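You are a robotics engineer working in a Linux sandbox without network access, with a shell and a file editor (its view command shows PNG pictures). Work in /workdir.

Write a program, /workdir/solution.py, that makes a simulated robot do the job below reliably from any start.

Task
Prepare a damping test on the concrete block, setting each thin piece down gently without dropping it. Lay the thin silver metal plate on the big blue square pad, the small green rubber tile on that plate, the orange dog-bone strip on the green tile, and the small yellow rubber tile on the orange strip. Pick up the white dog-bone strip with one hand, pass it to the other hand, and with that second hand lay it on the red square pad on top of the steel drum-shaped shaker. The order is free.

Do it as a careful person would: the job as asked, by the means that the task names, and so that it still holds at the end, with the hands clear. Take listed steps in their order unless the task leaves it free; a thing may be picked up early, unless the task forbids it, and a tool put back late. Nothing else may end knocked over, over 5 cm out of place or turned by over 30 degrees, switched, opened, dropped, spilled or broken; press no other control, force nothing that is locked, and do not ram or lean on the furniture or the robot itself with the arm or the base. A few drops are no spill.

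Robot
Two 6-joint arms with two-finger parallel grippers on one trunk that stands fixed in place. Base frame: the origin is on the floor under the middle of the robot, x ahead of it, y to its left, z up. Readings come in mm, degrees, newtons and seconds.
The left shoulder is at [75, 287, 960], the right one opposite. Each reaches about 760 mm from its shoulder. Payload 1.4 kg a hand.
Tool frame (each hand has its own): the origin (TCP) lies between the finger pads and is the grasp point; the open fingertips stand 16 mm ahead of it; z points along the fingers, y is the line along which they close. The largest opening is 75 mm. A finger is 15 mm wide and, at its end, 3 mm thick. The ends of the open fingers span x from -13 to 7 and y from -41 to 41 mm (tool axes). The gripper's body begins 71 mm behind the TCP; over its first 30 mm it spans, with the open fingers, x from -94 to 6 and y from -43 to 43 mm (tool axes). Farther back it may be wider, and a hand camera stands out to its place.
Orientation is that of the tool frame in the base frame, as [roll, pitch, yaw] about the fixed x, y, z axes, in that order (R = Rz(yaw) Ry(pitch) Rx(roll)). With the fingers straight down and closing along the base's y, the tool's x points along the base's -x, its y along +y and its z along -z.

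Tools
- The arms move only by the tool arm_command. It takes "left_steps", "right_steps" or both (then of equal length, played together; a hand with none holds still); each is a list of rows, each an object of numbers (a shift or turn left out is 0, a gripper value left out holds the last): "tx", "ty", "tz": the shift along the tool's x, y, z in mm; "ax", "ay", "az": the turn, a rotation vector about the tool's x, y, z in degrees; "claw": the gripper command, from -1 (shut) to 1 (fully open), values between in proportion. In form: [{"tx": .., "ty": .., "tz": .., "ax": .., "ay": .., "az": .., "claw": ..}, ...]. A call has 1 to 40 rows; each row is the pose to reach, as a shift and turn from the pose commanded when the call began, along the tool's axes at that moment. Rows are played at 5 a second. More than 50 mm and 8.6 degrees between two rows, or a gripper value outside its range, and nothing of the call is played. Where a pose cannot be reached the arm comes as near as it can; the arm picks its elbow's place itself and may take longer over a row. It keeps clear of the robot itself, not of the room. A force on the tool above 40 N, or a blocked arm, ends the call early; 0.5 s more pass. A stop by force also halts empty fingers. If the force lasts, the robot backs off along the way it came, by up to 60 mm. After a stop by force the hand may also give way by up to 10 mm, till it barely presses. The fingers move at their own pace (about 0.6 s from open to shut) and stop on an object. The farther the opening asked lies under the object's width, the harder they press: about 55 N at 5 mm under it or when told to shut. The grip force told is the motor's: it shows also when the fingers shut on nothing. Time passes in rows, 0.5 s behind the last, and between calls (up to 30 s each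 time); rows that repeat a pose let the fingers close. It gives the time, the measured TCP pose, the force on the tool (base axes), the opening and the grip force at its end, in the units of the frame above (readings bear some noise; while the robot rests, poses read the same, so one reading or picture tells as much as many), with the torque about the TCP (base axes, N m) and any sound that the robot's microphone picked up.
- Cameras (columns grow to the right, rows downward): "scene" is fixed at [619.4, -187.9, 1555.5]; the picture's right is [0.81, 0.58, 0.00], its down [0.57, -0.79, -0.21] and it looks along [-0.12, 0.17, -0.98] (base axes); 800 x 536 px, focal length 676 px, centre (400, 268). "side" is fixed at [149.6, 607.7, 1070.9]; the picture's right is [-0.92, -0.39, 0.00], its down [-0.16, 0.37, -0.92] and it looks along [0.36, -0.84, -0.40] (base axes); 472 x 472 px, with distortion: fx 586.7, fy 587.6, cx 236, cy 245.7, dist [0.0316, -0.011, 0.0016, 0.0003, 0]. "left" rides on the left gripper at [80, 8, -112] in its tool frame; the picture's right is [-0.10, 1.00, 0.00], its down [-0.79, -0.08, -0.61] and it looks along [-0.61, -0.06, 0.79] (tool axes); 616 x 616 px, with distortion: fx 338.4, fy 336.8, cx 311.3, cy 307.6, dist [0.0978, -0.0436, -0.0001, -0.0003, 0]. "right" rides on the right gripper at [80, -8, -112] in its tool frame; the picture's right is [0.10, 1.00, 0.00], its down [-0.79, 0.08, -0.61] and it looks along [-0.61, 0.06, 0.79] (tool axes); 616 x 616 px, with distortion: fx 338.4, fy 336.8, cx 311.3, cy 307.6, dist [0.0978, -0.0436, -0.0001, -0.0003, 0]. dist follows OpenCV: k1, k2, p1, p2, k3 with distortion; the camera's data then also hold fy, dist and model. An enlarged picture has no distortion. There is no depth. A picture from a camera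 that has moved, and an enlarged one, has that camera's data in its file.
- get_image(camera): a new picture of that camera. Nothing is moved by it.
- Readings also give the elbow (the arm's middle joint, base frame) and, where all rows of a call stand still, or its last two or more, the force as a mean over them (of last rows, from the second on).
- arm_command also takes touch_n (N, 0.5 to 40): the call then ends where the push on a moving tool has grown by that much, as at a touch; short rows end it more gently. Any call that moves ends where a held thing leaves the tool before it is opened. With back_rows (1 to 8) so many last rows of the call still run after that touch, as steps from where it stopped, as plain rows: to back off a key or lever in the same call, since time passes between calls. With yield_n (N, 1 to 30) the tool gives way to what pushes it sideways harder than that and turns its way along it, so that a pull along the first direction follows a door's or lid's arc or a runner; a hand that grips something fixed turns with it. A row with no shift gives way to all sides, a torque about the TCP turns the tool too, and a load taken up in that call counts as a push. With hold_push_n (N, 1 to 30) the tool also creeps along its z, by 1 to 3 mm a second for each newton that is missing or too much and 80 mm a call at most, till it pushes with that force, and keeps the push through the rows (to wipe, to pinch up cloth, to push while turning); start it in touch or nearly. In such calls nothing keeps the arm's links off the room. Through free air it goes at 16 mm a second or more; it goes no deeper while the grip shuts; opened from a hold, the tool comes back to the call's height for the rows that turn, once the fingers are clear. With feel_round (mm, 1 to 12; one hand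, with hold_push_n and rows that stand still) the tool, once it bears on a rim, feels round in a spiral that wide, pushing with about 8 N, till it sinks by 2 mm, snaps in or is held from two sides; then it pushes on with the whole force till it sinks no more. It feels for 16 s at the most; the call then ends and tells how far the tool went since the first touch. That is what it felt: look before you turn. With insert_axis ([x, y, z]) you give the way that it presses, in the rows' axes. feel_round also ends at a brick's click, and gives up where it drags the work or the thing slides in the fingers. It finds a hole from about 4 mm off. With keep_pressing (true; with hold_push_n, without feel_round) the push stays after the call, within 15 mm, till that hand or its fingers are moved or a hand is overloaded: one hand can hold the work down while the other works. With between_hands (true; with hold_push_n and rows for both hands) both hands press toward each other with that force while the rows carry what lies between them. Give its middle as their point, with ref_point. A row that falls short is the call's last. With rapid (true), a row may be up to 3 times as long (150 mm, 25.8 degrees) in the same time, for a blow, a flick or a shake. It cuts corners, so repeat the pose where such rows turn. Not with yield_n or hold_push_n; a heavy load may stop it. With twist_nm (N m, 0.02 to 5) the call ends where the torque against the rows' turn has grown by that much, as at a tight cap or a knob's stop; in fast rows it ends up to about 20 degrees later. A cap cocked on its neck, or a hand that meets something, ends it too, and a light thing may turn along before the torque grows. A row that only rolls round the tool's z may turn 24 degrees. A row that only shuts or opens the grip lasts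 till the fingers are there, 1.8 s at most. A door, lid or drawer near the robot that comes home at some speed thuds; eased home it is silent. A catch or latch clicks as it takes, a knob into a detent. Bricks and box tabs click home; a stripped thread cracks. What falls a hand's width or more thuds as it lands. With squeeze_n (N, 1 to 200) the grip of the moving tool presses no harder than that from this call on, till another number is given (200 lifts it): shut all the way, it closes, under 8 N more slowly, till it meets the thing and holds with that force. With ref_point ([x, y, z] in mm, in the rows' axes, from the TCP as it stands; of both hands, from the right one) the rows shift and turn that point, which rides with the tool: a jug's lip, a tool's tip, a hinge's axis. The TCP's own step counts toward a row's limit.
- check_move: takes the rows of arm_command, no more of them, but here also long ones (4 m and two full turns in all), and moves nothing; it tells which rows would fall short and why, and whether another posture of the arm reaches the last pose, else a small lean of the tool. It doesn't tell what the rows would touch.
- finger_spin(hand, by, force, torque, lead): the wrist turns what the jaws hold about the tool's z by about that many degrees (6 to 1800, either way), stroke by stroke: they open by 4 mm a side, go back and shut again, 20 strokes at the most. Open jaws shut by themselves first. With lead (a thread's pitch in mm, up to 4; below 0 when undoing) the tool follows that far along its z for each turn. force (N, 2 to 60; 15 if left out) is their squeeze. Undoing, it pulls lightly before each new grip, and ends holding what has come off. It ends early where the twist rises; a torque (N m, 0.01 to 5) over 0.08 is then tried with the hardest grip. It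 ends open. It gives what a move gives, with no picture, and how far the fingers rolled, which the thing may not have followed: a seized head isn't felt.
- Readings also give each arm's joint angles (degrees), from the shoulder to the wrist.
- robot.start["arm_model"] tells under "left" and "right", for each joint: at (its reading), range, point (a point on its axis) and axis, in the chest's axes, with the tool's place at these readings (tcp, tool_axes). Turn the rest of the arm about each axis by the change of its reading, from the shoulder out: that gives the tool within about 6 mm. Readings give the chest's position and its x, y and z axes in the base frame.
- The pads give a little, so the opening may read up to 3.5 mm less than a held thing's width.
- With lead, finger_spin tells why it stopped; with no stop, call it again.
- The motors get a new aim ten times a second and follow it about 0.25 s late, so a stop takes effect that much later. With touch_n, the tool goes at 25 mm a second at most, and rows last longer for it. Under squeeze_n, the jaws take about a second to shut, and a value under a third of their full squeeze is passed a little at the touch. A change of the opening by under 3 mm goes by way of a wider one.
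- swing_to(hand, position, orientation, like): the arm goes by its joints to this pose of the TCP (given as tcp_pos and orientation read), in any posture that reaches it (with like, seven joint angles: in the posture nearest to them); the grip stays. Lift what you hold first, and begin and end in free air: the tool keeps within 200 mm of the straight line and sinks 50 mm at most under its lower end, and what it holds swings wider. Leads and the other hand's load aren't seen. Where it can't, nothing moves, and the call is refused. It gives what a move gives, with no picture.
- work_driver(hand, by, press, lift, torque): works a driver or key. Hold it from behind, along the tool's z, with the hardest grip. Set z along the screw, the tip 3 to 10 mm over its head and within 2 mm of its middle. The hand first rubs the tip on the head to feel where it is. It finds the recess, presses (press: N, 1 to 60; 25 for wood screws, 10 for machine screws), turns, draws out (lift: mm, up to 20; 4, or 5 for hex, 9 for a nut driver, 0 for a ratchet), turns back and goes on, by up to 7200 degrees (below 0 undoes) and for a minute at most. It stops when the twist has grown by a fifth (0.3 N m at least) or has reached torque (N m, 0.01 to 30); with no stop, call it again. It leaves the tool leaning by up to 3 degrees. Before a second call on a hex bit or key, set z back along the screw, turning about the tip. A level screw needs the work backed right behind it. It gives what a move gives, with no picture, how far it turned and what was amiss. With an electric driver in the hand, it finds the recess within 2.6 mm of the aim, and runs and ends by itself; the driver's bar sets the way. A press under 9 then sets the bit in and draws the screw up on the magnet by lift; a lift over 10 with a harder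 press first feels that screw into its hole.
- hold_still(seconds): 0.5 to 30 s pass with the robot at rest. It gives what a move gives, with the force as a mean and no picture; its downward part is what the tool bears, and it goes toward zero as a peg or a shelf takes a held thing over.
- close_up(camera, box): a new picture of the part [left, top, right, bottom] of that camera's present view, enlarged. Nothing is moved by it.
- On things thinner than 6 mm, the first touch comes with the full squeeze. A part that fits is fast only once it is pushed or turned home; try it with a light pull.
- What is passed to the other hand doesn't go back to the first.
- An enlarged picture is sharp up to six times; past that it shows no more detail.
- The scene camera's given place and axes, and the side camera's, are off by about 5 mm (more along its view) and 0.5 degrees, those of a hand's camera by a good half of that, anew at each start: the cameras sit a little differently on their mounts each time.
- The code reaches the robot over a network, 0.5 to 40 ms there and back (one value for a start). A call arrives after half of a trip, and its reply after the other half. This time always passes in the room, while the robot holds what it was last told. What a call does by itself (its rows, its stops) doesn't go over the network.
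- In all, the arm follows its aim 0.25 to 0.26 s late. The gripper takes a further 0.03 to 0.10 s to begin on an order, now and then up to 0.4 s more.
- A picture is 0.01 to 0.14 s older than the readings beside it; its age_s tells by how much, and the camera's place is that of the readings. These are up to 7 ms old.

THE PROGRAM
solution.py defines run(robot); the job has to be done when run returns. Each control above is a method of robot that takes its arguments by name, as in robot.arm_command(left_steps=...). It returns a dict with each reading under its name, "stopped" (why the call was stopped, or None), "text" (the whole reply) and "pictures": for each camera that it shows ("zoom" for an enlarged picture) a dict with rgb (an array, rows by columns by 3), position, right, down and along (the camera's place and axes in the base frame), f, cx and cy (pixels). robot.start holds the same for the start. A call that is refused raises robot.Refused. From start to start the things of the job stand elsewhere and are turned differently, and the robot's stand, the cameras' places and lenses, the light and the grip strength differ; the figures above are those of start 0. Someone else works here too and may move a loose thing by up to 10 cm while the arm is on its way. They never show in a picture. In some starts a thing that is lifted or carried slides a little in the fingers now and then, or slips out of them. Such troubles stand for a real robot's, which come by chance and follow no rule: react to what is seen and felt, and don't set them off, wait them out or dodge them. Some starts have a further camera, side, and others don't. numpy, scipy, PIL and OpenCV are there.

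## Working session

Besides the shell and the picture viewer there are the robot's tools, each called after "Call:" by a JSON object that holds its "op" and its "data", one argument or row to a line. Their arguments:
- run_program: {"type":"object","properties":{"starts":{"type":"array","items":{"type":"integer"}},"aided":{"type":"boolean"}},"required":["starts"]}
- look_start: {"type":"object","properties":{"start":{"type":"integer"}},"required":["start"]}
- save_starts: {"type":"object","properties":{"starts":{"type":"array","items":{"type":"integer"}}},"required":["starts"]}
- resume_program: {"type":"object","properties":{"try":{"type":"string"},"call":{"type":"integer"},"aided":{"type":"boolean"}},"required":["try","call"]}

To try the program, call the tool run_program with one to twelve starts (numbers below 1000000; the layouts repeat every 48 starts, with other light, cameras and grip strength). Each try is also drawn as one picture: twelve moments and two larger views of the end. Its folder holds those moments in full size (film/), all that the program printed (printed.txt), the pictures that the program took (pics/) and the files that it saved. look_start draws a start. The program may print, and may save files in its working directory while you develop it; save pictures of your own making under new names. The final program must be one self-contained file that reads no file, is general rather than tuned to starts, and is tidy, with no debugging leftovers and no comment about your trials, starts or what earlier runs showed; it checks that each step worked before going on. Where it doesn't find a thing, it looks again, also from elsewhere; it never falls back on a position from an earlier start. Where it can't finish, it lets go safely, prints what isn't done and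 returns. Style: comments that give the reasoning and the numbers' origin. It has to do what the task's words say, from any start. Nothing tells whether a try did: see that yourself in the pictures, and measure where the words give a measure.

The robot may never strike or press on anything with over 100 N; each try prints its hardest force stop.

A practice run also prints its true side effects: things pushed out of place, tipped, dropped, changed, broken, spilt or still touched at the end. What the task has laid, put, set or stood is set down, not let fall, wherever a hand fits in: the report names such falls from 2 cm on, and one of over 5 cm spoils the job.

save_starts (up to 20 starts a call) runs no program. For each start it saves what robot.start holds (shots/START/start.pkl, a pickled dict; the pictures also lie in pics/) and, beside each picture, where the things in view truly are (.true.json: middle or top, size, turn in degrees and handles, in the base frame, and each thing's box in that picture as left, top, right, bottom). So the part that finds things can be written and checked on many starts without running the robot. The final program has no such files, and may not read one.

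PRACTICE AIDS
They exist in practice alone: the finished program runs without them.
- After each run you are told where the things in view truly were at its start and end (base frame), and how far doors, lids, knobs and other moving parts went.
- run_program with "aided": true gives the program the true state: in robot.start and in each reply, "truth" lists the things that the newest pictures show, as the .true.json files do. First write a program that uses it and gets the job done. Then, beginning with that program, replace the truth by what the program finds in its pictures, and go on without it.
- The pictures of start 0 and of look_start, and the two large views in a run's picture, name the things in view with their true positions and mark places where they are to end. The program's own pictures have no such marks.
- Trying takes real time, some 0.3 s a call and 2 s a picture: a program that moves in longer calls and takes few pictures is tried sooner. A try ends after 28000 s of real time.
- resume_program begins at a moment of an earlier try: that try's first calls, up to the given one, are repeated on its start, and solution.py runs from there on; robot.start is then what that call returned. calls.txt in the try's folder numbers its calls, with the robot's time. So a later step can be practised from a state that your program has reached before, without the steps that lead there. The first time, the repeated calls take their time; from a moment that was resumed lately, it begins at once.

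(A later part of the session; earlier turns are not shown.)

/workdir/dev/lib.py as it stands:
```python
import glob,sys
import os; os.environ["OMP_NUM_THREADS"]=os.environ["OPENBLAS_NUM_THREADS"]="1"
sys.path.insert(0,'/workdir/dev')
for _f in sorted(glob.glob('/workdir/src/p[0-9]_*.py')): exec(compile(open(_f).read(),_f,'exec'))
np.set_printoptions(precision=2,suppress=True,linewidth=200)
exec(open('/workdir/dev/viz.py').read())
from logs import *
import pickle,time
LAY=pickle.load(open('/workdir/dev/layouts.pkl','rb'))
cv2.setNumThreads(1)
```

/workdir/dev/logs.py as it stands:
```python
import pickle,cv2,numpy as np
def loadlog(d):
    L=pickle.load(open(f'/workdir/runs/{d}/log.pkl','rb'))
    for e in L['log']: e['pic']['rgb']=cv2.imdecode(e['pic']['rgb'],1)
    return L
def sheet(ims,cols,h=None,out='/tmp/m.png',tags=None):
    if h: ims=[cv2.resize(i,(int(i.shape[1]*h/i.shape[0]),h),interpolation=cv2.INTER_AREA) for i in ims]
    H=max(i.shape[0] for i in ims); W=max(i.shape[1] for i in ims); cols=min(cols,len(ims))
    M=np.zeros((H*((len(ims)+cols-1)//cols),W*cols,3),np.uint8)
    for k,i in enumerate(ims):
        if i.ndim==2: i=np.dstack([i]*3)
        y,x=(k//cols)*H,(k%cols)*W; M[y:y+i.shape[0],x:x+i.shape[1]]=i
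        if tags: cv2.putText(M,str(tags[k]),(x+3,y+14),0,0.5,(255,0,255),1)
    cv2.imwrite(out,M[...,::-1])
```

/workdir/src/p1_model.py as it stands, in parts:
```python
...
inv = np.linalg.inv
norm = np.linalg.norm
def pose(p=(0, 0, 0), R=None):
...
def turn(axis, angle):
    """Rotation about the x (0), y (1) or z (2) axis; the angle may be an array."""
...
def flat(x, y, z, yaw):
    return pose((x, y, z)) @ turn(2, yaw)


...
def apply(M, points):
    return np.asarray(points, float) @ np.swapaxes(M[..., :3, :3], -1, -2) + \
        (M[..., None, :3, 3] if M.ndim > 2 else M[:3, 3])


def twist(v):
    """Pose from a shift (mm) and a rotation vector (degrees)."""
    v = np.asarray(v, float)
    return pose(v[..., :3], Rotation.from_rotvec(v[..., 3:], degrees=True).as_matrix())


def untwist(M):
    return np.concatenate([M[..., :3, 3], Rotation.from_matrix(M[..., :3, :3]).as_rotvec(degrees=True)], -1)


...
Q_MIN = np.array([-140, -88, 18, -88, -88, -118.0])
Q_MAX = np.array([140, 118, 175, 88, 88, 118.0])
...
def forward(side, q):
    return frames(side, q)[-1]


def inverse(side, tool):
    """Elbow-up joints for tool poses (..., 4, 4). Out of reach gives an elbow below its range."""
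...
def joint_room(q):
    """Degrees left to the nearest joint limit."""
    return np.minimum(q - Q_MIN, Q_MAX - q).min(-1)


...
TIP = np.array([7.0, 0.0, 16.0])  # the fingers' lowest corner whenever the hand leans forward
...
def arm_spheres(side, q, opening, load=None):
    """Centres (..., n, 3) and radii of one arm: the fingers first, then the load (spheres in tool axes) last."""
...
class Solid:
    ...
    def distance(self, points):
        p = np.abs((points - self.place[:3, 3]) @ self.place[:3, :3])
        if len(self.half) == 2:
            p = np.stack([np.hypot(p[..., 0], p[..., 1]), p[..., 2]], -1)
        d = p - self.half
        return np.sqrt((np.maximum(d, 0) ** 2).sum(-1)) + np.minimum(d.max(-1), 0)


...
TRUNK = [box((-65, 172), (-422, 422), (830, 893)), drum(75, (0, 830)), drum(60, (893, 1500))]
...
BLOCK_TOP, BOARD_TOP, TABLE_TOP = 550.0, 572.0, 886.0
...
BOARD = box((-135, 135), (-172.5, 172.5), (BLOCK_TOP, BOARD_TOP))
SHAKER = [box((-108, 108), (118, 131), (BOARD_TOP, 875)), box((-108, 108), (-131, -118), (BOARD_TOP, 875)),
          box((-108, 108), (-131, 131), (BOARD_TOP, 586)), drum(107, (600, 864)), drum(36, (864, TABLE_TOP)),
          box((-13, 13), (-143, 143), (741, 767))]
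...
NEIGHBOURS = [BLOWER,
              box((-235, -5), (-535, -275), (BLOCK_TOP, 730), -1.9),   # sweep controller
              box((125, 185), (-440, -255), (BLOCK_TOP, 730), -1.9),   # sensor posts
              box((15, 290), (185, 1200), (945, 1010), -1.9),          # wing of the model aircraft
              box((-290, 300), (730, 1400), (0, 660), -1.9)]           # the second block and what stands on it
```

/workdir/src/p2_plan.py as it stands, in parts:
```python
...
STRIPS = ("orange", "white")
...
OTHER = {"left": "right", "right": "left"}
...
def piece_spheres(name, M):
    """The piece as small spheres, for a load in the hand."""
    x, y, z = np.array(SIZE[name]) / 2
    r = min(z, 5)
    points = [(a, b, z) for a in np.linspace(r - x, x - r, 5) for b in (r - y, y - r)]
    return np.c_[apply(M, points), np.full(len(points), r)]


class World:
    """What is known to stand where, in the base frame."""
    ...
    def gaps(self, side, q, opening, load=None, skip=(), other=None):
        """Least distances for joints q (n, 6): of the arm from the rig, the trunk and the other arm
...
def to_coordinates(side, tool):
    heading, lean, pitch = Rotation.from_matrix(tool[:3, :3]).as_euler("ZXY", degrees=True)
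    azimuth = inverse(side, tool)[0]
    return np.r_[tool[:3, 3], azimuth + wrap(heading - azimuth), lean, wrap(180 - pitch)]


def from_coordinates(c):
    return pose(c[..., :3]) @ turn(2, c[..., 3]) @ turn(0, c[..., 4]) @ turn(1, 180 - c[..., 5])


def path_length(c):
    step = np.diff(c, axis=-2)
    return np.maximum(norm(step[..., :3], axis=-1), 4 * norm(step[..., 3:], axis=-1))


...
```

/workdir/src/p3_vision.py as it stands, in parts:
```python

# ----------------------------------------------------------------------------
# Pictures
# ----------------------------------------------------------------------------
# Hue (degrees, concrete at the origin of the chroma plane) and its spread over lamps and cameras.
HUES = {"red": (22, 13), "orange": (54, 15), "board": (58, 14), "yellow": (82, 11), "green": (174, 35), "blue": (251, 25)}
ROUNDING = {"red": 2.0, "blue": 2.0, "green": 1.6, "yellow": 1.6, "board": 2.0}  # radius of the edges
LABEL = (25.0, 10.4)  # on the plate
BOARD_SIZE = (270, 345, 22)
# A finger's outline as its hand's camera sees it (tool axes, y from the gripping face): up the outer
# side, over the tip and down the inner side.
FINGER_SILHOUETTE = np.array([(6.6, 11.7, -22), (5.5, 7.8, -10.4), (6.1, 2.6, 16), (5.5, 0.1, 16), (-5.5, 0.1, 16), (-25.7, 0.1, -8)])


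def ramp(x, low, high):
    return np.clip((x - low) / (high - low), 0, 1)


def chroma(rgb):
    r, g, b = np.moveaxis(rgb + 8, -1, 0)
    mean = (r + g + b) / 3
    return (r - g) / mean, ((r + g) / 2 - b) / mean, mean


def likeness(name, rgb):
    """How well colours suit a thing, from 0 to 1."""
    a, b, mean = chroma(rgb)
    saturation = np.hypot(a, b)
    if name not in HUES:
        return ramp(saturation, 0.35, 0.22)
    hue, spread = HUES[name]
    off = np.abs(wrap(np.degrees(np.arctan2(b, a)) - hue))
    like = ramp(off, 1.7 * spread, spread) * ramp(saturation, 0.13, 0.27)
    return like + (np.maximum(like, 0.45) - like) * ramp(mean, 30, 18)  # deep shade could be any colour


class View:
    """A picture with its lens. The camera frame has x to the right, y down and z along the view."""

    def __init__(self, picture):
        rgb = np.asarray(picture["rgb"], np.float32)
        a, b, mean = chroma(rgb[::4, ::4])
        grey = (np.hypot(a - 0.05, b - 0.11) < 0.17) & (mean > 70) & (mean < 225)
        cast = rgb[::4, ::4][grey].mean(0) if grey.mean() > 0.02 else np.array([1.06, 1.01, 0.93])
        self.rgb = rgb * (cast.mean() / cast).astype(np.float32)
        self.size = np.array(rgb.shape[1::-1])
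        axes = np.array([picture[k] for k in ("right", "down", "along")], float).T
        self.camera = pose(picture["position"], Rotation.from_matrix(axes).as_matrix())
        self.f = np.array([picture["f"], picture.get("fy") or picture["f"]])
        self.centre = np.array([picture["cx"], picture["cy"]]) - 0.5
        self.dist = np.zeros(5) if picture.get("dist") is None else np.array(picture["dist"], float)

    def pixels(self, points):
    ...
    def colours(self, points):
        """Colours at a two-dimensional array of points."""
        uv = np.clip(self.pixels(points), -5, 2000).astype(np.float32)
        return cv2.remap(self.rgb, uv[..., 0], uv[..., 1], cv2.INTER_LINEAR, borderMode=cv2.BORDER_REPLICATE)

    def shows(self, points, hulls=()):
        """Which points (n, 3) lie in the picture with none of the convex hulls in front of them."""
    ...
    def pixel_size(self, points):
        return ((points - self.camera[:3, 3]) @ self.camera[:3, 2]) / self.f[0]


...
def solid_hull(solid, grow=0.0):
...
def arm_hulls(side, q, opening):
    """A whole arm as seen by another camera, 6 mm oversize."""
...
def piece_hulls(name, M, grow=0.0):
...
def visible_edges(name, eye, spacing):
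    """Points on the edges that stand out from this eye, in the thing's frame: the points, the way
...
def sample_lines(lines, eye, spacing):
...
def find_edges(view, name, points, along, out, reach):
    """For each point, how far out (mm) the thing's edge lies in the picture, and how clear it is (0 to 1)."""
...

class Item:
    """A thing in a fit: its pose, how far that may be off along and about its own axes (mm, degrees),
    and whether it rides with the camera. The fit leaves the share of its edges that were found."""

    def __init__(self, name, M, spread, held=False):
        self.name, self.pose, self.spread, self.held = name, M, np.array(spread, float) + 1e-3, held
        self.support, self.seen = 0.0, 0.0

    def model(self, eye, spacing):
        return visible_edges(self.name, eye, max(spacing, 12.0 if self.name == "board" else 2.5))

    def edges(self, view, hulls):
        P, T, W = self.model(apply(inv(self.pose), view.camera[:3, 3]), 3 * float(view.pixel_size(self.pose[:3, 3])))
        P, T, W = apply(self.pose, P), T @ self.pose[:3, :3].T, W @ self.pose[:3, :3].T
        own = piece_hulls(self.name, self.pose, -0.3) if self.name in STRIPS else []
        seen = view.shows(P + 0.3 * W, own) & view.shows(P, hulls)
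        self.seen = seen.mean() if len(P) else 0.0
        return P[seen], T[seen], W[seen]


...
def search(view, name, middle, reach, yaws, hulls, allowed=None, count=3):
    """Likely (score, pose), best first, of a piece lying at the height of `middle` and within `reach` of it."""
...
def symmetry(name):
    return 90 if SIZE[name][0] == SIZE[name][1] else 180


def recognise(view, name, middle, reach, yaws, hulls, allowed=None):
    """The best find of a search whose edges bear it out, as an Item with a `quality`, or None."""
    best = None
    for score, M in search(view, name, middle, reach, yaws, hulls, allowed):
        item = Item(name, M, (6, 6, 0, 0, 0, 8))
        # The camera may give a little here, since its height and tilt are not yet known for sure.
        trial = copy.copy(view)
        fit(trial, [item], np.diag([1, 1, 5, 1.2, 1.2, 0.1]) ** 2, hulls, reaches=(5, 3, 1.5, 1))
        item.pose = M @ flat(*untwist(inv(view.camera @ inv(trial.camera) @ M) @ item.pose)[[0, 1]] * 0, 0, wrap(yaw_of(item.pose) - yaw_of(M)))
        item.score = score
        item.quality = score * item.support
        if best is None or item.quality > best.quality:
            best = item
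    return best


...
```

View /tmp/m.png

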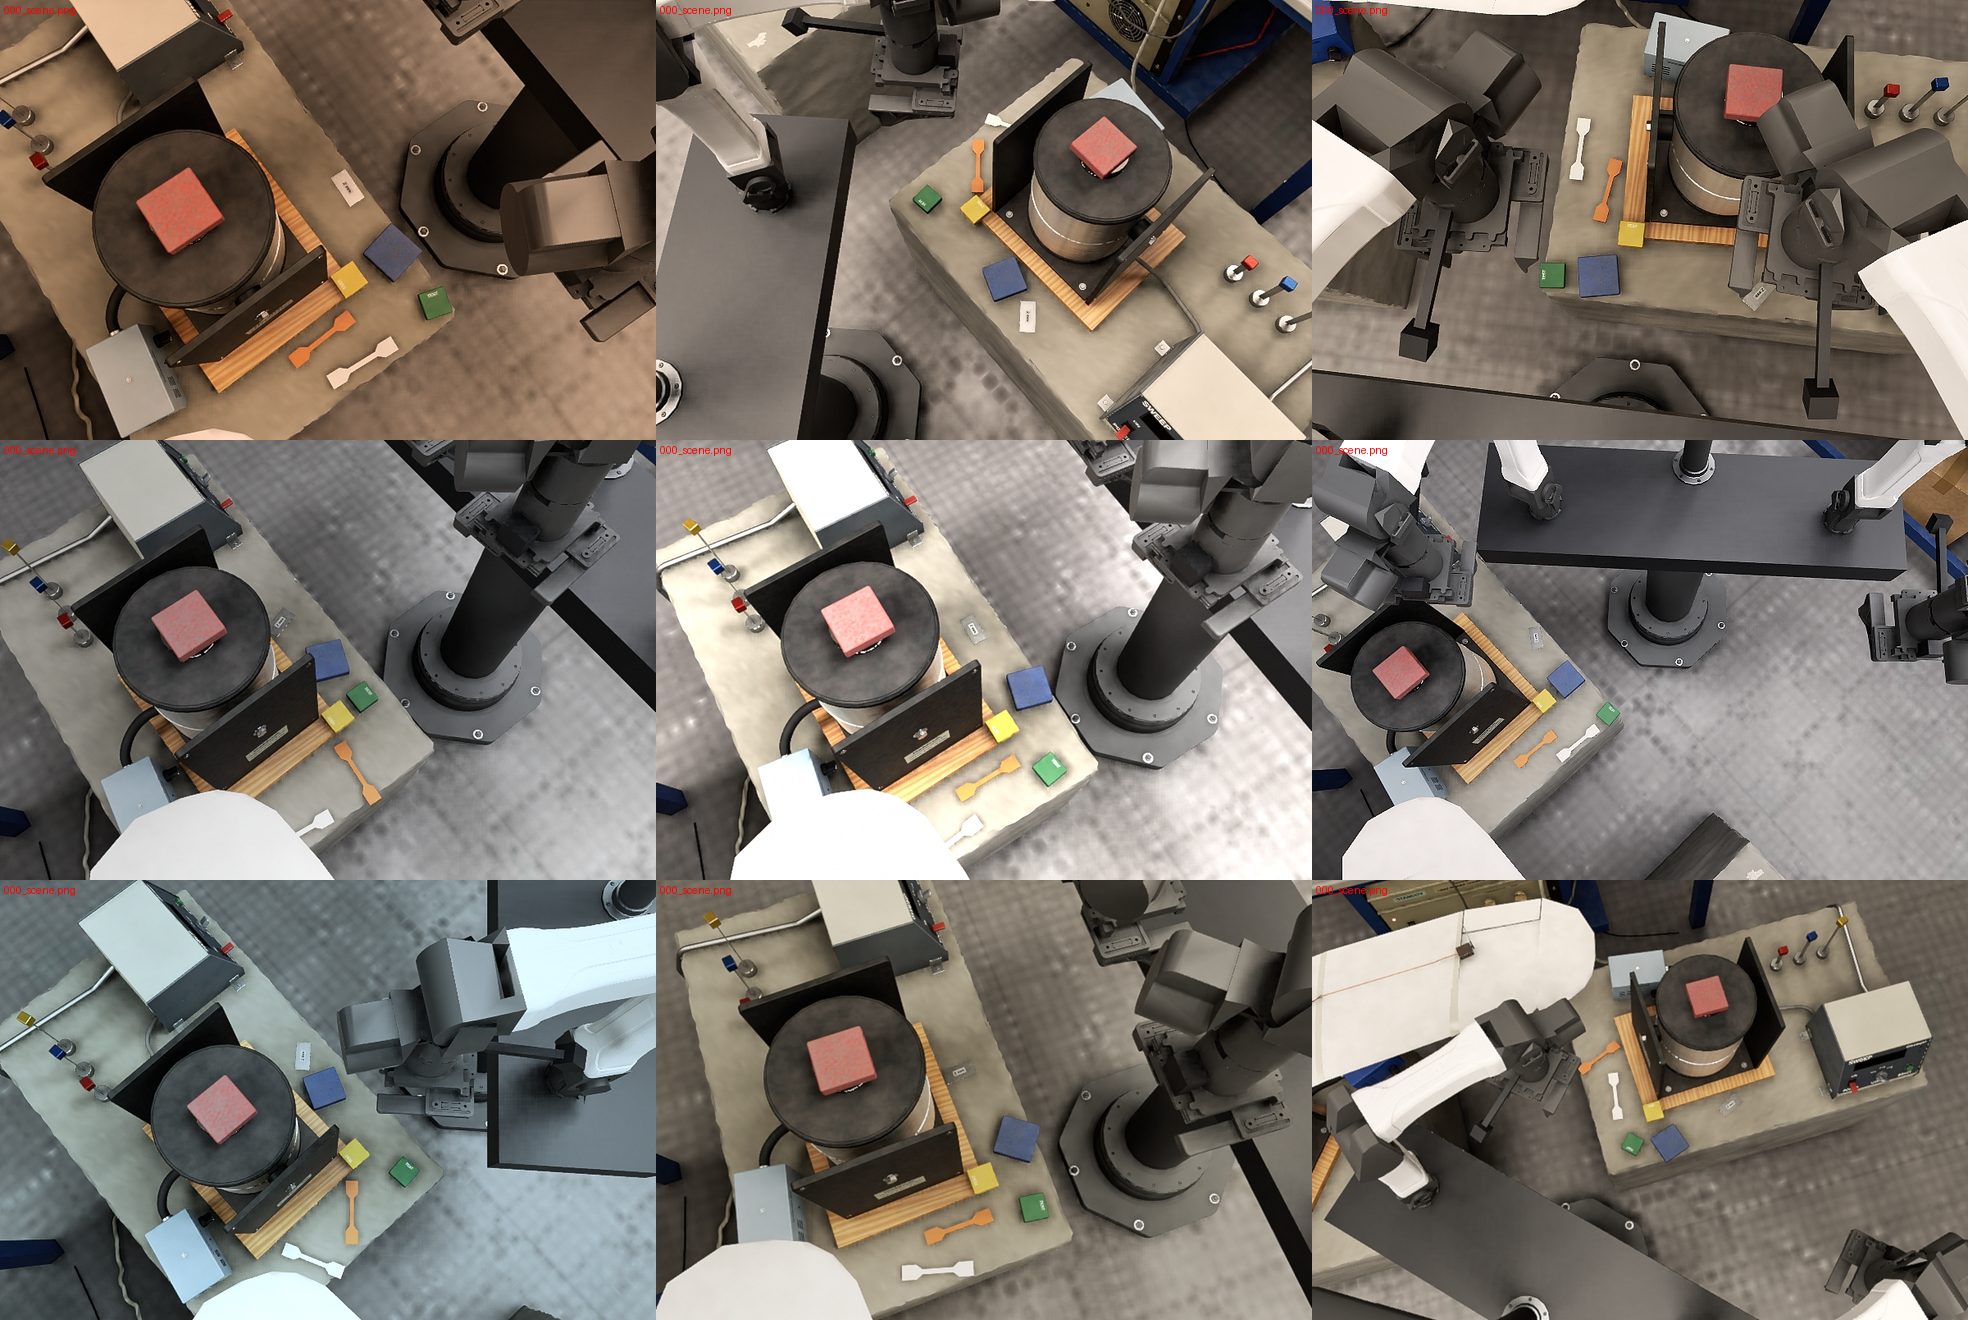

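```bash
cd /workdir; python3 - <<'E'
s=open('src/p3_vision.py').read()
s=s.replace('''    def __init__(self, picture):
        rgb = np.asarray(picture["rgb"], np.float32)
        a, b, mean = chroma(rgb[::4, ::4])
        grey = (np.hypot(a - 0.05, b - 0.11) < 0.17) & (mean > 70) & (mean < 225)
        cast = rgb[::4, ::4][grey].mean(0) if grey.mean() > 0.02 else np.array([1.06, 1.01, 0.93])
        self.rgb = rgb * (cast.mean() / cast).astype(np.float32)
        self.size = np.array(rgb.shape[1::-1])
''','''    def __init__(self, picture, gains):
        self.rgb = np.asarray(picture["rgb"], np.float32) * gains
        self.size = np.array(self.rgb.shape[1::-1])
''')
s=s.replace('''class View:
''','''def colour_gains(picture):
    """Gains that take out a camera's colour cast; most of a wide picture is grey floor and concrete."""
    rgb = np.asarray(picture["rgb"], np.float32)[::4, ::4].reshape(-1, 3)
    a, b, mean = chroma(rgb)
    lit = (mean > np.percentile(mean, 45)) & (mean < max(225, np.percentile(mean, 70)))
    cast = rgb[lit & (np.hypot(a - np.median(a[lit]), b - np.median(b[lit])) < 0.15)].mean(0)
    cast *= (1.015, 1, 0.975)  # concrete is a little warmer than that mixture
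    return cast.mean() / cast


class View:
''')
a=s.index("class Item:"); b=s.index("# ----------------------------------------------------------------------------\n# Searching a level")
s=s[:a]+'''def spread(*sigmas):
    """Covariance of a pose that may be off by so much along and about its own axes (mm, degrees)."""
    return np.diag((np.array(sigmas, float) + 1e-3) ** 2)


def motion_rows(M, points, out):
    """How far points move along `out` for each unit of a small shift and turn of the frame M."""
    R = M[:3, :3]
    return np.c_[out @ R, np.radians(np.cross(points - M[:3, 3], out) @ R)]


def seen_from(covariance, M):
    """The covariance of a frame, told for another frame that is fixed at M in it."""
    A = np.vstack([motion_rows(np.eye(4), M[:3, 3], M[:3, :3].T), np.c_[np.zeros((3, 3)), M[:3, :3].T]])
    return A @ covariance @ A.T


class Item:
    """A thing in a fit: its pose, the covariance of that, and whether it rides with the camera.
    The fit leaves the share of its edges that are in sight, and the share of those that were found."""

    def __init__(self, name, M, covariance, held=False):
        self.name, self.pose, self.covariance, self.held = name, M, covariance, held
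        self.seen, self.support, self.quality = 0.0, 0.0, 0.0

    def hulls(self):
        return piece_hulls(self.name, self.pose, -0.8)

    def model(self, eye, spacing):
        return visible_edges(self.name, eye, max(spacing, 12.0 if self.name == "board" else 2.5))

    def edges(self, view, hulls):
        P, T, W = self.model(apply(inv(self.pose), view.camera[:3, 3]), 3 * float(view.pixel_size(self.pose[:3, 3])))
        P, T, W = apply(self.pose, P), T @ self.pose[:3, :3].T, W @ self.pose[:3, :3].T
        seen = view.shows(P, hulls)
        if self.name in STRIPS:
            seen &= view.shows(P + 0.3 * W, piece_hulls(self.name, self.pose, -0.3))
        self.seen = seen.mean() if len(P) else 0.0
        return P[seen], T[seen], W[seen]


class Fingers(Item):
    """The open fingers as their own camera sees them; they tell how that camera sits on its mount."""

    def __init__(self, tool, opening):
        super().__init__("finger", tool, spread(5, 5, 5, 0.2, 0.2, 0.2), True)
        self.opening = opening

    def hulls(self):
        return []

    def model(self, eye, spacing):
        parts = []
        for s in (-1, 1):
            corners = (FINGER_SILHOUETTE + (0, self.opening / 2, 0)) * (1, s, 1)
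            outward = ((0, s, 0), (0, s, 0), (1, 0, 1), (0, -s, 0), (0, -s, 0))
            parts += [sample_lines([line], eye, min(1.5, norm(line[1] - line[0]) / 4))
                      for line in zip(corners, corners[1:], outward)]
        return [np.vstack(arrays) for arrays in zip(*parts)]


def fit(view, items, covariance, fixed=(), riding=(), reaches=(6, 4, 2.5, 1.5, 1), expected=None):
    """Moves the camera and the items until their edges lie on those in the picture, seeking them within
    ever smaller reaches (mm). `covariance` is that of the camera about its expected pose; the new one is
    returned. `fixed` are hulls that hide things, and `riding` are such hulls in camera axes."""
    expected = view.camera if expected is None else expected
    first = [inv(view.camera) @ item.pose if item.held else item.pose for item in items]
    x = np.r_[untwist(inv(expected) @ view.camera), np.zeros(6 * len(items))]
    information = prior = block_diag(inv(covariance), *[inv(item.covariance) for item in items])
    for reach in reaches:
        hulls = list(fixed) + [h @ inv(view.camera) for h in riding]
        own = [item.hulls() for item in items]
        J, offsets, clear, noise, owner = [], [], [], [], []
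        for k, item in enumerate(items):
            P, T, W = item.edges(view, hulls + [h for j, hs in enumerate(own) if j != k for h in hs])
            item.support = 0.0
            if len(P) >= 5:
                pixel = view.pixel_size(P)
                t, c = find_edges(view, item.name, P, T, W, max(reach, 1.5 * np.median(pixel)))
                rows = np.zeros((len(P), len(x)))
                rows[:, 6 * k + 6:6 * k + 12] = motion_rows(item.pose, P, W)
                rows[:, :6] = 0 if item.held else -motion_rows(view.camera, P, W)
                J.append(rows), offsets.append(t), clear.append(c), owner.append(np.full(len(P), k))
                noise.append(np.hypot(0.5 * pixel, 0.6 if item.name == "board" else 0.25))
        if not J:
            break
        J, offsets, clear, noise, owner = np.vstack(J), *map(np.concatenate, (offsets, clear, noise, owner))
        dx = np.zeros(len(x))
        for scale in (1, 0.6, 0.35, 0.25, 0.25):
            width = np.maximum(scale * reach, 1.3 * noise)
            # Neighbouring points share their errors, so only every fourth counts as a measurement.
            weight = clear / (1 + ((offsets - J @ dx) / width) ** 2) ** 2 / np.maximum(noise, 0.15 * reach) ** 2 / 4
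            information = prior + J.T @ (J * weight[:, None])
            dx = np.linalg.solve(information, J.T @ (weight * offsets) - prior @ x)
        x += dx
        view.camera = expected @ twist(x[:6])
        found = ramp(clear, 0.1, 0.5) * (np.abs(offsets - J @ dx) < 2.2 * noise)
        for k, item in enumerate(items):
            item.pose = (view.camera @ first[k] if item.held else first[k]) @ twist(x[6 * k + 6:6 * k + 12])
            item.support = float(found[owner == k].mean()) if (owner == k).any() else 0.0
    return inv(information)[:6, :6]


'''+s[b:]
a=s.index("def recognise(")
s=s[:a]+'''def recognise(view, name, middle, reach, hulls, yaws=None, allowed=None):
    """The best find of a search that its edges bear out, as an Item, or None."""
    yaws = np.arange(0, symmetry(name), 7.5) if yaws is None else yaws
    finds = []
    for score, M in search(view, name, np.asarray(middle, float), reach, yaws, hulls, allowed):
        item, trial = Item(name, M, spread(6, 6, 0, 0, 0, 8)), copy.copy(view)
        # The camera may rise and lean a little about the piece, as its pose is not yet known for sure.
        leeway = seen_from(spread(0, 0, 5, 2, 2, 0), inv(M) @ view.camera)
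        fit(trial, [item], leeway, hulls, reaches=(5, 3, 1.5, 1))
        item.quality = score * item.support
        if item.support > 0.6 and item.quality > (0.38 if name == "plate" else 0.25):
            finds.append(item)
    return max(finds, key=lambda item: item.quality, default=None)


def find_bench(view, hulls):
    """Poses of the bench and the red pad from a view from above, or None. The pad marks the shaker's axis;
    the wooden board and the black side plates give the heading. The robot faces the bench's front."""
    red = recognise(view, "red", (600, 0, TABLE_TOP), 600, hulls, np.arange(0, 90, 10))
    if red is None:
        return None
    x, y = (a.ravel() for a in np.meshgrid(np.arange(-165, 166, 6.0), np.arange(-201, 202, 6.0)))
    around = np.c_[x, y, np.full(len(x), BOARD_TOP + 0.5)][(np.abs(x) > 110) | (np.abs(y) > 133)]
    plates = np.array([(x, y, 876) for x in range(-104, 105, 4) for y in (-124.5, 124.5)], float)
    rig, scores = [solid_hull(s) for s in SHAKER + NEIGHBOURS], {}
    for yaw in np.arange(-80, 80, 2.0):
        bench, local = flat(*red.pose[:2, 3], 0, yaw), copy.copy(view)
        local.camera = inv(bench) @ view.camera
        P = around[local.shows(around, rig + [h @ bench for h in hulls])]
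        if len(P) > 20:
            expected = ~local.shows(P + 0.05 * (P - local.camera[:3, 3]), [solid_hull(BOARD)])
            wood = likeness("board", local.colours(P[None])[0])
            dark = ramp(local.colours(plates[None])[0].mean(-1), 110, 70) * local.shows(plates)
            scores[yaw] = np.minimum(wood, expected).sum() / (np.maximum(wood, expected).sum() + 1) + 0.5 * dark.mean()
    yaw = max(scores, key=scores.get, default=None)
    return (flat(*red.pose[:2, 3], 0, yaw), red.pose) if scores and scores[yaw] > 0.5 else None
'''
open('src/p3_vision.py','w').write(s)

s=open('src/p2_plan.py').read()
s+='''

# ----------------------------------------------------------------------------
# Places to look from, and to wait at
# ----------------------------------------------------------------------------
EYE = np.array([80.0, 0.0, -112.0])  # the hand camera, in tool axes; it looks 37.6 degrees towards -x


def off_centre(tool, point):
    """Degrees between a point and the middle of the free part of the hand's picture, above the fingertips."""
    ray = apply(inv(tool), [point])[:, 0] - EYE
    return np.degrees(np.arccos(ray @ turn(1, -19)[:3, 2] / norm(ray, axis=-1)))


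def clearance(world, side, tools, opening, load=None, skip=()):
    """Least gap at each tool pose; 4 mm stand for a degree to a joint's limit."""
    q = inverse(side, tools)
    gap = joint_room(q) * 4
    live = gap > 0
    if live.any():
        gap[live] = np.minimum.reduce((gap[live],) + world.gaps(side, q[live], opening, load, skip))
    return gap


def standoff(world, side, tool, point, opening, load=None, wanted=35.0):
    """A pose above `tool` that shows a point and is safe while the arm's error is not yet measured there."""
    back, aside, up, tilt = (a.ravel() for a in np.meshgrid((0, 30, 60, 100), (-60, -30, 0, 30, 60), (40, 55, 80, 120), (0, 15)))
    c = to_coordinates(side, tool)
    shift = np.c_[-back, aside, up] @ turn(2, c[3])[:3, :3].T
    tools = from_coordinates(c + np.c_[shift, 0 * up, 0 * up, -tilt])
    cost = np.maximum(wanted - clearance(world, side, tools, opening, load), 0) \\
        + norm(shift, axis=1) / 12 + tilt / 4 + np.maximum(off_centre(tools, point) - 10, 0)
    return tools[np.argmin(cost)]


def vantage(world, point):
    """(side, tool pose) from which a hand camera has a clear view of the block round a point, or None."""
    heading, down, far = (a.ravel() for a in np.meshgrid(np.arange(0, 360, 15.0), (45, 57, 70), (260, 330, 400)))
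    sight = (turn(2, heading) @ turn(1, down))[:, :3, 0]
    tools = pose(point - far[:, None] * sight) @ turn(2, heading) @ turn(1, 109 + down) @ pose(-EYE)
    line = point + (0, 0, 10) - np.linspace(0.1, 1, 12)[:, None, None] * far[:, None] * sight
    free = np.min([s.distance(line).min(0) for s in world.rig + TRUNK], 0)
    options = []
    for side in OTHER:
        gap = clearance(world, side, tools, 75)
        score = np.where((gap > 25) & (free > 3), np.minimum(gap, 45) + np.minimum(free, 40) / 2 + down / 5 - far / 25, -99)
        options.append((score.max(), side, tools[score.argmax()]))
    score, side, tool = max(options, key=lambda e: e[0])
    return (side, tool) if score > -99 else None


def resting_pose(world, side):
    """High, near its own shoulder and turned away from the other arm."""
    outward = np.arange(-20, 51, 10.0)
    q = np.array([(a * (1 if side == "left" else -1), 5, 95, 70, 0, 0) for a in outward])
    tools = forward(side, q)
    return tools[np.argmax(np.minimum(world.gaps(side, q, 75)[0], 70) - np.abs(outward - 20) / 2)]
'''
open('src/p2_plan.py','w').write(s)
E
cat > src/p5_arm.py <<'E'


# ----------------------------------------------------------------------------
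# An arm: where it truly is, and how to bring it to a pose despite friction
# ----------------------------------------------------------------------------
class Trouble(Exception):
    """A step did not work out; the job looks again and goes on from what it sees."""


ROW_KEYS = ("tx", "ty", "tz", "ax", "ay", "az")
# Degrees that each joint stays behind its aim through friction; refined as the arm moves.
LAG = np.array([0.22, 0.72, 0.3, 0.45, 0.35, 0.28])
# The readings' error is taken as an offset of each joint (degrees; together the 2 to 6 degrees
# at the hand) and a shift of the whole arm (mm), which also takes up the scene camera's error.
ERROR_SPREAD = (1.0, 1.0, 1.2, 2.3, 2.0, 2.0, 10, 10, 4)


class Arm:
    def __init__(self, robot, side):
        self.robot, self.side = robot, side
        self.read(robot.start)
        self.aim = self.q.copy()
        self.lag = np.array([-LAG, LAG])
        self.claw = 1.0
        self.error, self.doubt = np.zeros(9), spread(*ERROR_SPREAD)
        self.mount = inv(self.reading) @ View(robot.start["pictures"][side], 1).camera
        self.mount_errors = []
        self.load, self.hold, self.width = None, None, None  # the held piece, its pose in tool axes, its gripped width

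    def read(self, reply):
        R = Rotation.from_euler("xyz", reply[self.side + "_orientation"], degrees=True).as_matrix()
        self.reading = pose(reply[self.side + "_tcp_pos"], R)
        self.q = inverse(self.side, self.reading)
        self.opening = reply[self.side + "_grip_width"]

    def tool(self, error=None):
        error = self.error if error is None else error
        return pose(error[6:]) @ forward(self.side, self.q + error[:6])

    def joints_for(self, tools):
        return np.clip(inverse(self.side, pose(-self.error[6:]) @ tools) - self.error[:6], Q_MIN - 2, Q_MAX + 1)

    def load_spheres(self):
        return piece_spheres(self.load, self.hold) if self.load else None

    def spheres(self):
        centres, radii = arm_spheres(self.side, self.q + self.error[:6], self.opening, self.load_spheres())
        return centres + self.error[6:], radii

    def hulls(self):
        return [h @ pose(-self.error[6:]) for h in arm_hulls(self.side, self.q + self.error[:6], self.opening)]

    # What the hand's camera tells about the arm

    def camera(self, error=None):
        slip = np.median(self.mount_errors, 0) if self.mount_errors else np.zeros(3)
        return self.tool(error) @ pose(-slip) @ self.mount

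    def place_camera(self, view):
        """Takes the newest reading from a picture, checks the mount by the fingers in it and puts its camera right."""
        self.reading = view.camera @ inv(self.mount)
        self.q = inverse(self.side, self.reading)
        if not self.load and len(self.mount_errors) < 7 and self.opening > 20:
            slip = np.median(self.mount_errors, 0) if self.mount_errors else np.zeros(3)
            fingers, view.camera = Fingers(pose(slip), self.opening), self.mount
            fit(view, [fingers], spread(0, 0, 0, 0, 0, 0), reaches=(8, 6, 4, 2.5, 1.5, 1, 0.7))
            if fingers.support > 0.7:
                self.mount_errors.append(fingers.pose[:3, 3])
        view.camera = self.camera()

    def sensitivity(self):
        return np.stack([untwist(inv(self.camera()) @ self.camera(self.error + 0.01 * e)) / 0.01 for e in np.eye(9)], 1)

    def camera_covariance(self):
        J = self.sensitivity()
        return J @ self.doubt @ J.T

    def learn(self, camera, covariance):
        """Kalman update from a fitted camera pose; the fit has already weighed it against the expected one."""
        before = self.camera_covariance()
        gain = self.doubt @ self.sensitivity().T @ inv(before)
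        for _ in range(3):
            self.error = self.error + gain @ untwist(inv(self.camera()) @ camera)
        self.doubt = self.doubt - gain @ (before - covariance) @ gain.T

    # Moving

    def anchor(self):
        """Rows count from the commanded pose, which is not told; a swing to the present pose makes it known."""
        angles = Rotation.from_matrix(self.reading[:3, :3]).as_euler("xyz", degrees=True)
        try:
            self.aim = self.q
            self.read(self.robot.swing_to(hand=self.side, position=self.reading[:3, 3].tolist(), orientation=angles.tolist()))
        except self.robot.Refused:
            pass

    def play(self, aims, **options):
        """Sends joint aims as rows, with more put in where a step would exceed 45 mm or 8 degrees."""
        aims = np.vstack([self.aim, aims])
        poses = forward(self.side, aims)
        steps = untwist(inv(poses[:-1]) @ poses[1:])
        parts = np.ceil(np.maximum(norm(steps[:, :3], axis=1) / 45, norm(steps[:, 3:], axis=1) / 8) + 1e-6).astype(int)
        aims = np.vstack([np.linspace(a, b, n + 1)[1:] for a, b, n in zip(aims, aims[1:], parts)])
        for first in range(0, len(aims), 40):
            part, q, place = aims[first:first + 40], self.q, self.reading[:3, 3]
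            rows = [dict(zip(ROW_KEYS, v.tolist()), claw=float(self.claw))
                    for v in untwist(inv(forward(self.side, self.aim)) @ forward(self.side, part))]
            reply = self.robot.arm_command(**{self.side + "_steps": rows}, **options)
            self.read(reply)
            # Play in the gears and sag change the error: by 0.1 degrees with any move, more with a long one.
            moved = np.abs(self.q - q)
            self.doubt = self.doubt + spread(*(np.minimum(moved / 2, 0.1) + 0.008 * moved),
                                             *[0.2 + 0.006 * norm(self.reading[:3, 3] - place)] * 3)
            self.aim = self.q.copy() if reply["stopped"] else part[-1]
            if reply["stopped"]:
                raise Trouble(f"the {self.side} arm was stopped: {reply['stopped']}")

    def glide(self, tools, free=True):
        """Moves through true tool poses. Each joint's aim leads by its friction in the way that it is going."""
        q = np.vstack([self.q, self.q, self.q, self.joints_for(tools)])
        way = np.clip((q[3:] - q[:-3]) / 0.08, -1, 1)
        self.play(q[3:] + self.lag.mean(0) + way * (self.lag[1] - self.lag[0]) / 2)
        if free:
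            for j in np.flatnonzero(np.abs(q[-1] - q[-4]) > 0.15):
                k = int(way[-1, j] > 0)
                behind = np.clip(self.aim[j] - self.q[j], self.lag[k, j] - 0.6, self.lag[k, j] + 0.6)
                self.lag[k, j] += 0.35 * (behind - self.lag[k, j])

    def follow(self, corners, pace, free=True):
        """Along straight legs, at most `pace` mm a row, slower at both ends."""
        way = np.r_[0, np.cumsum(path_length(corners))]
        t = np.linspace(0, 1, int(1.5 * way[-1] / pace) + 3)[1:]
        s = way[-1] * (t - np.sin(2 * np.pi * t) / (4 * np.pi))
        self.glide(from_coordinates(np.stack([np.interp(s, way, c) for c in corners.T], 1)), free)

    def straight(self, tool, pace=12.0, free=True):
        self.follow(np.array([to_coordinates(self.side, M) for M in (self.tool(), tool)]), pace, free)

    def miss(self, tool):
        """How far the fingertips are from where a pose puts them (mm, tool axes), and the turn (degrees)."""
        return untwist(inv(tool @ pose(TIP)) @ self.tool() @ pose(TIP))

    def settle(self, tool, tolerance=1.5, tries=4):
        """The joints stick and slip by about 1 mm at the hand, so a pose may take several goes."""
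        for _ in range(tries):
            miss = self.miss(tool)
            if norm(miss[:3]) < tolerance and norm(miss[3:]) < 0.7 * tolerance:
                break
            self.straight(tool)

    def grip(self, opening, **options):
        self.claw = float(np.clip(opening / 37.5 - 1, -1, 1))
        self.play([self.aim] * 2, **options)
E
cat > dev/viz.py <<'E'
def draw(view,items,hulls=(),scale=1,gamma=1):
    im=np.clip(255*(view.rgb/255)**gamma,0,255).astype(np.uint8); im=cv2.resize(im,None,fx=scale,fy=scale,interpolation=cv2.INTER_CUBIC)
    own=[i.hulls() for i in items]
    for k,it in enumerate(items):
        it=copy.copy(it); P,T,W=it.edges(view,list(hulls)+[h for j,hs in enumerate(own) if j!=k for h in hs])
        if len(P)<1: continue
        t,c=find_edges(view,it.name,P,T,W,max(1,1.5*np.median(view.pixel_size(P))))
        for p,tt,cc,px in zip(P,t,c,view.pixel_size(P)):
            u=(view.pixels(p)+.5)*scale-.5; ok=cc>.3 and abs(tt)<2.2*np.hypot(.5*px,.25)
            cv2.circle(im,tuple((u*16).round().astype(int)),16,(0,255,255) if ok else (255,0,255),-1,cv2.LINE_AA,4)
    return im
E
cat runs/007_start0/calls.txt | head -20; python3 - <<'E'
import sys; sys.path.insert(0,'/workdir/dev')
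from lib import *
for a in (0,20): 
    q=np.array([a,5,95,70,0,0.]); print(forward('left',q)[:3,3],to_coordinates('left',forward('left',q)), World(*LAY[0]).gaps('left',q[None],75))
E
```

```text
1 0.1 s close_up
2 0.2 s close_up
3 0.2 s close_up
4 9.9 s arm_command
5 9.9 s get_image
6 11.3 s arm_command
7 11.3 s get_image
8 11.4 s close_up
9 12.6 s arm_command
10 14.4 s arm_command
11 14.4 s get_image
12 15.8 s arm_command
13 15.8 s get_image
14 15.9 s close_up
15 17.1 s arm_command
16 20.8 s arm_command
17 20.8 s get_image
18 22.2 s arm_command
19 22.2 s get_image
20 22.3 s close_up
[353.1  300.   995.25] [353.1  300.   995.25   0.     0.    10.  ] (array([99.]), array([99.]), array([99.]), array([99.]))
[335.43 400.25 995.25] [335.43 400.25 995.25  20.     0.    10.  ] (array([99.]), array([99.]), array([99.]), array([99.]))
```

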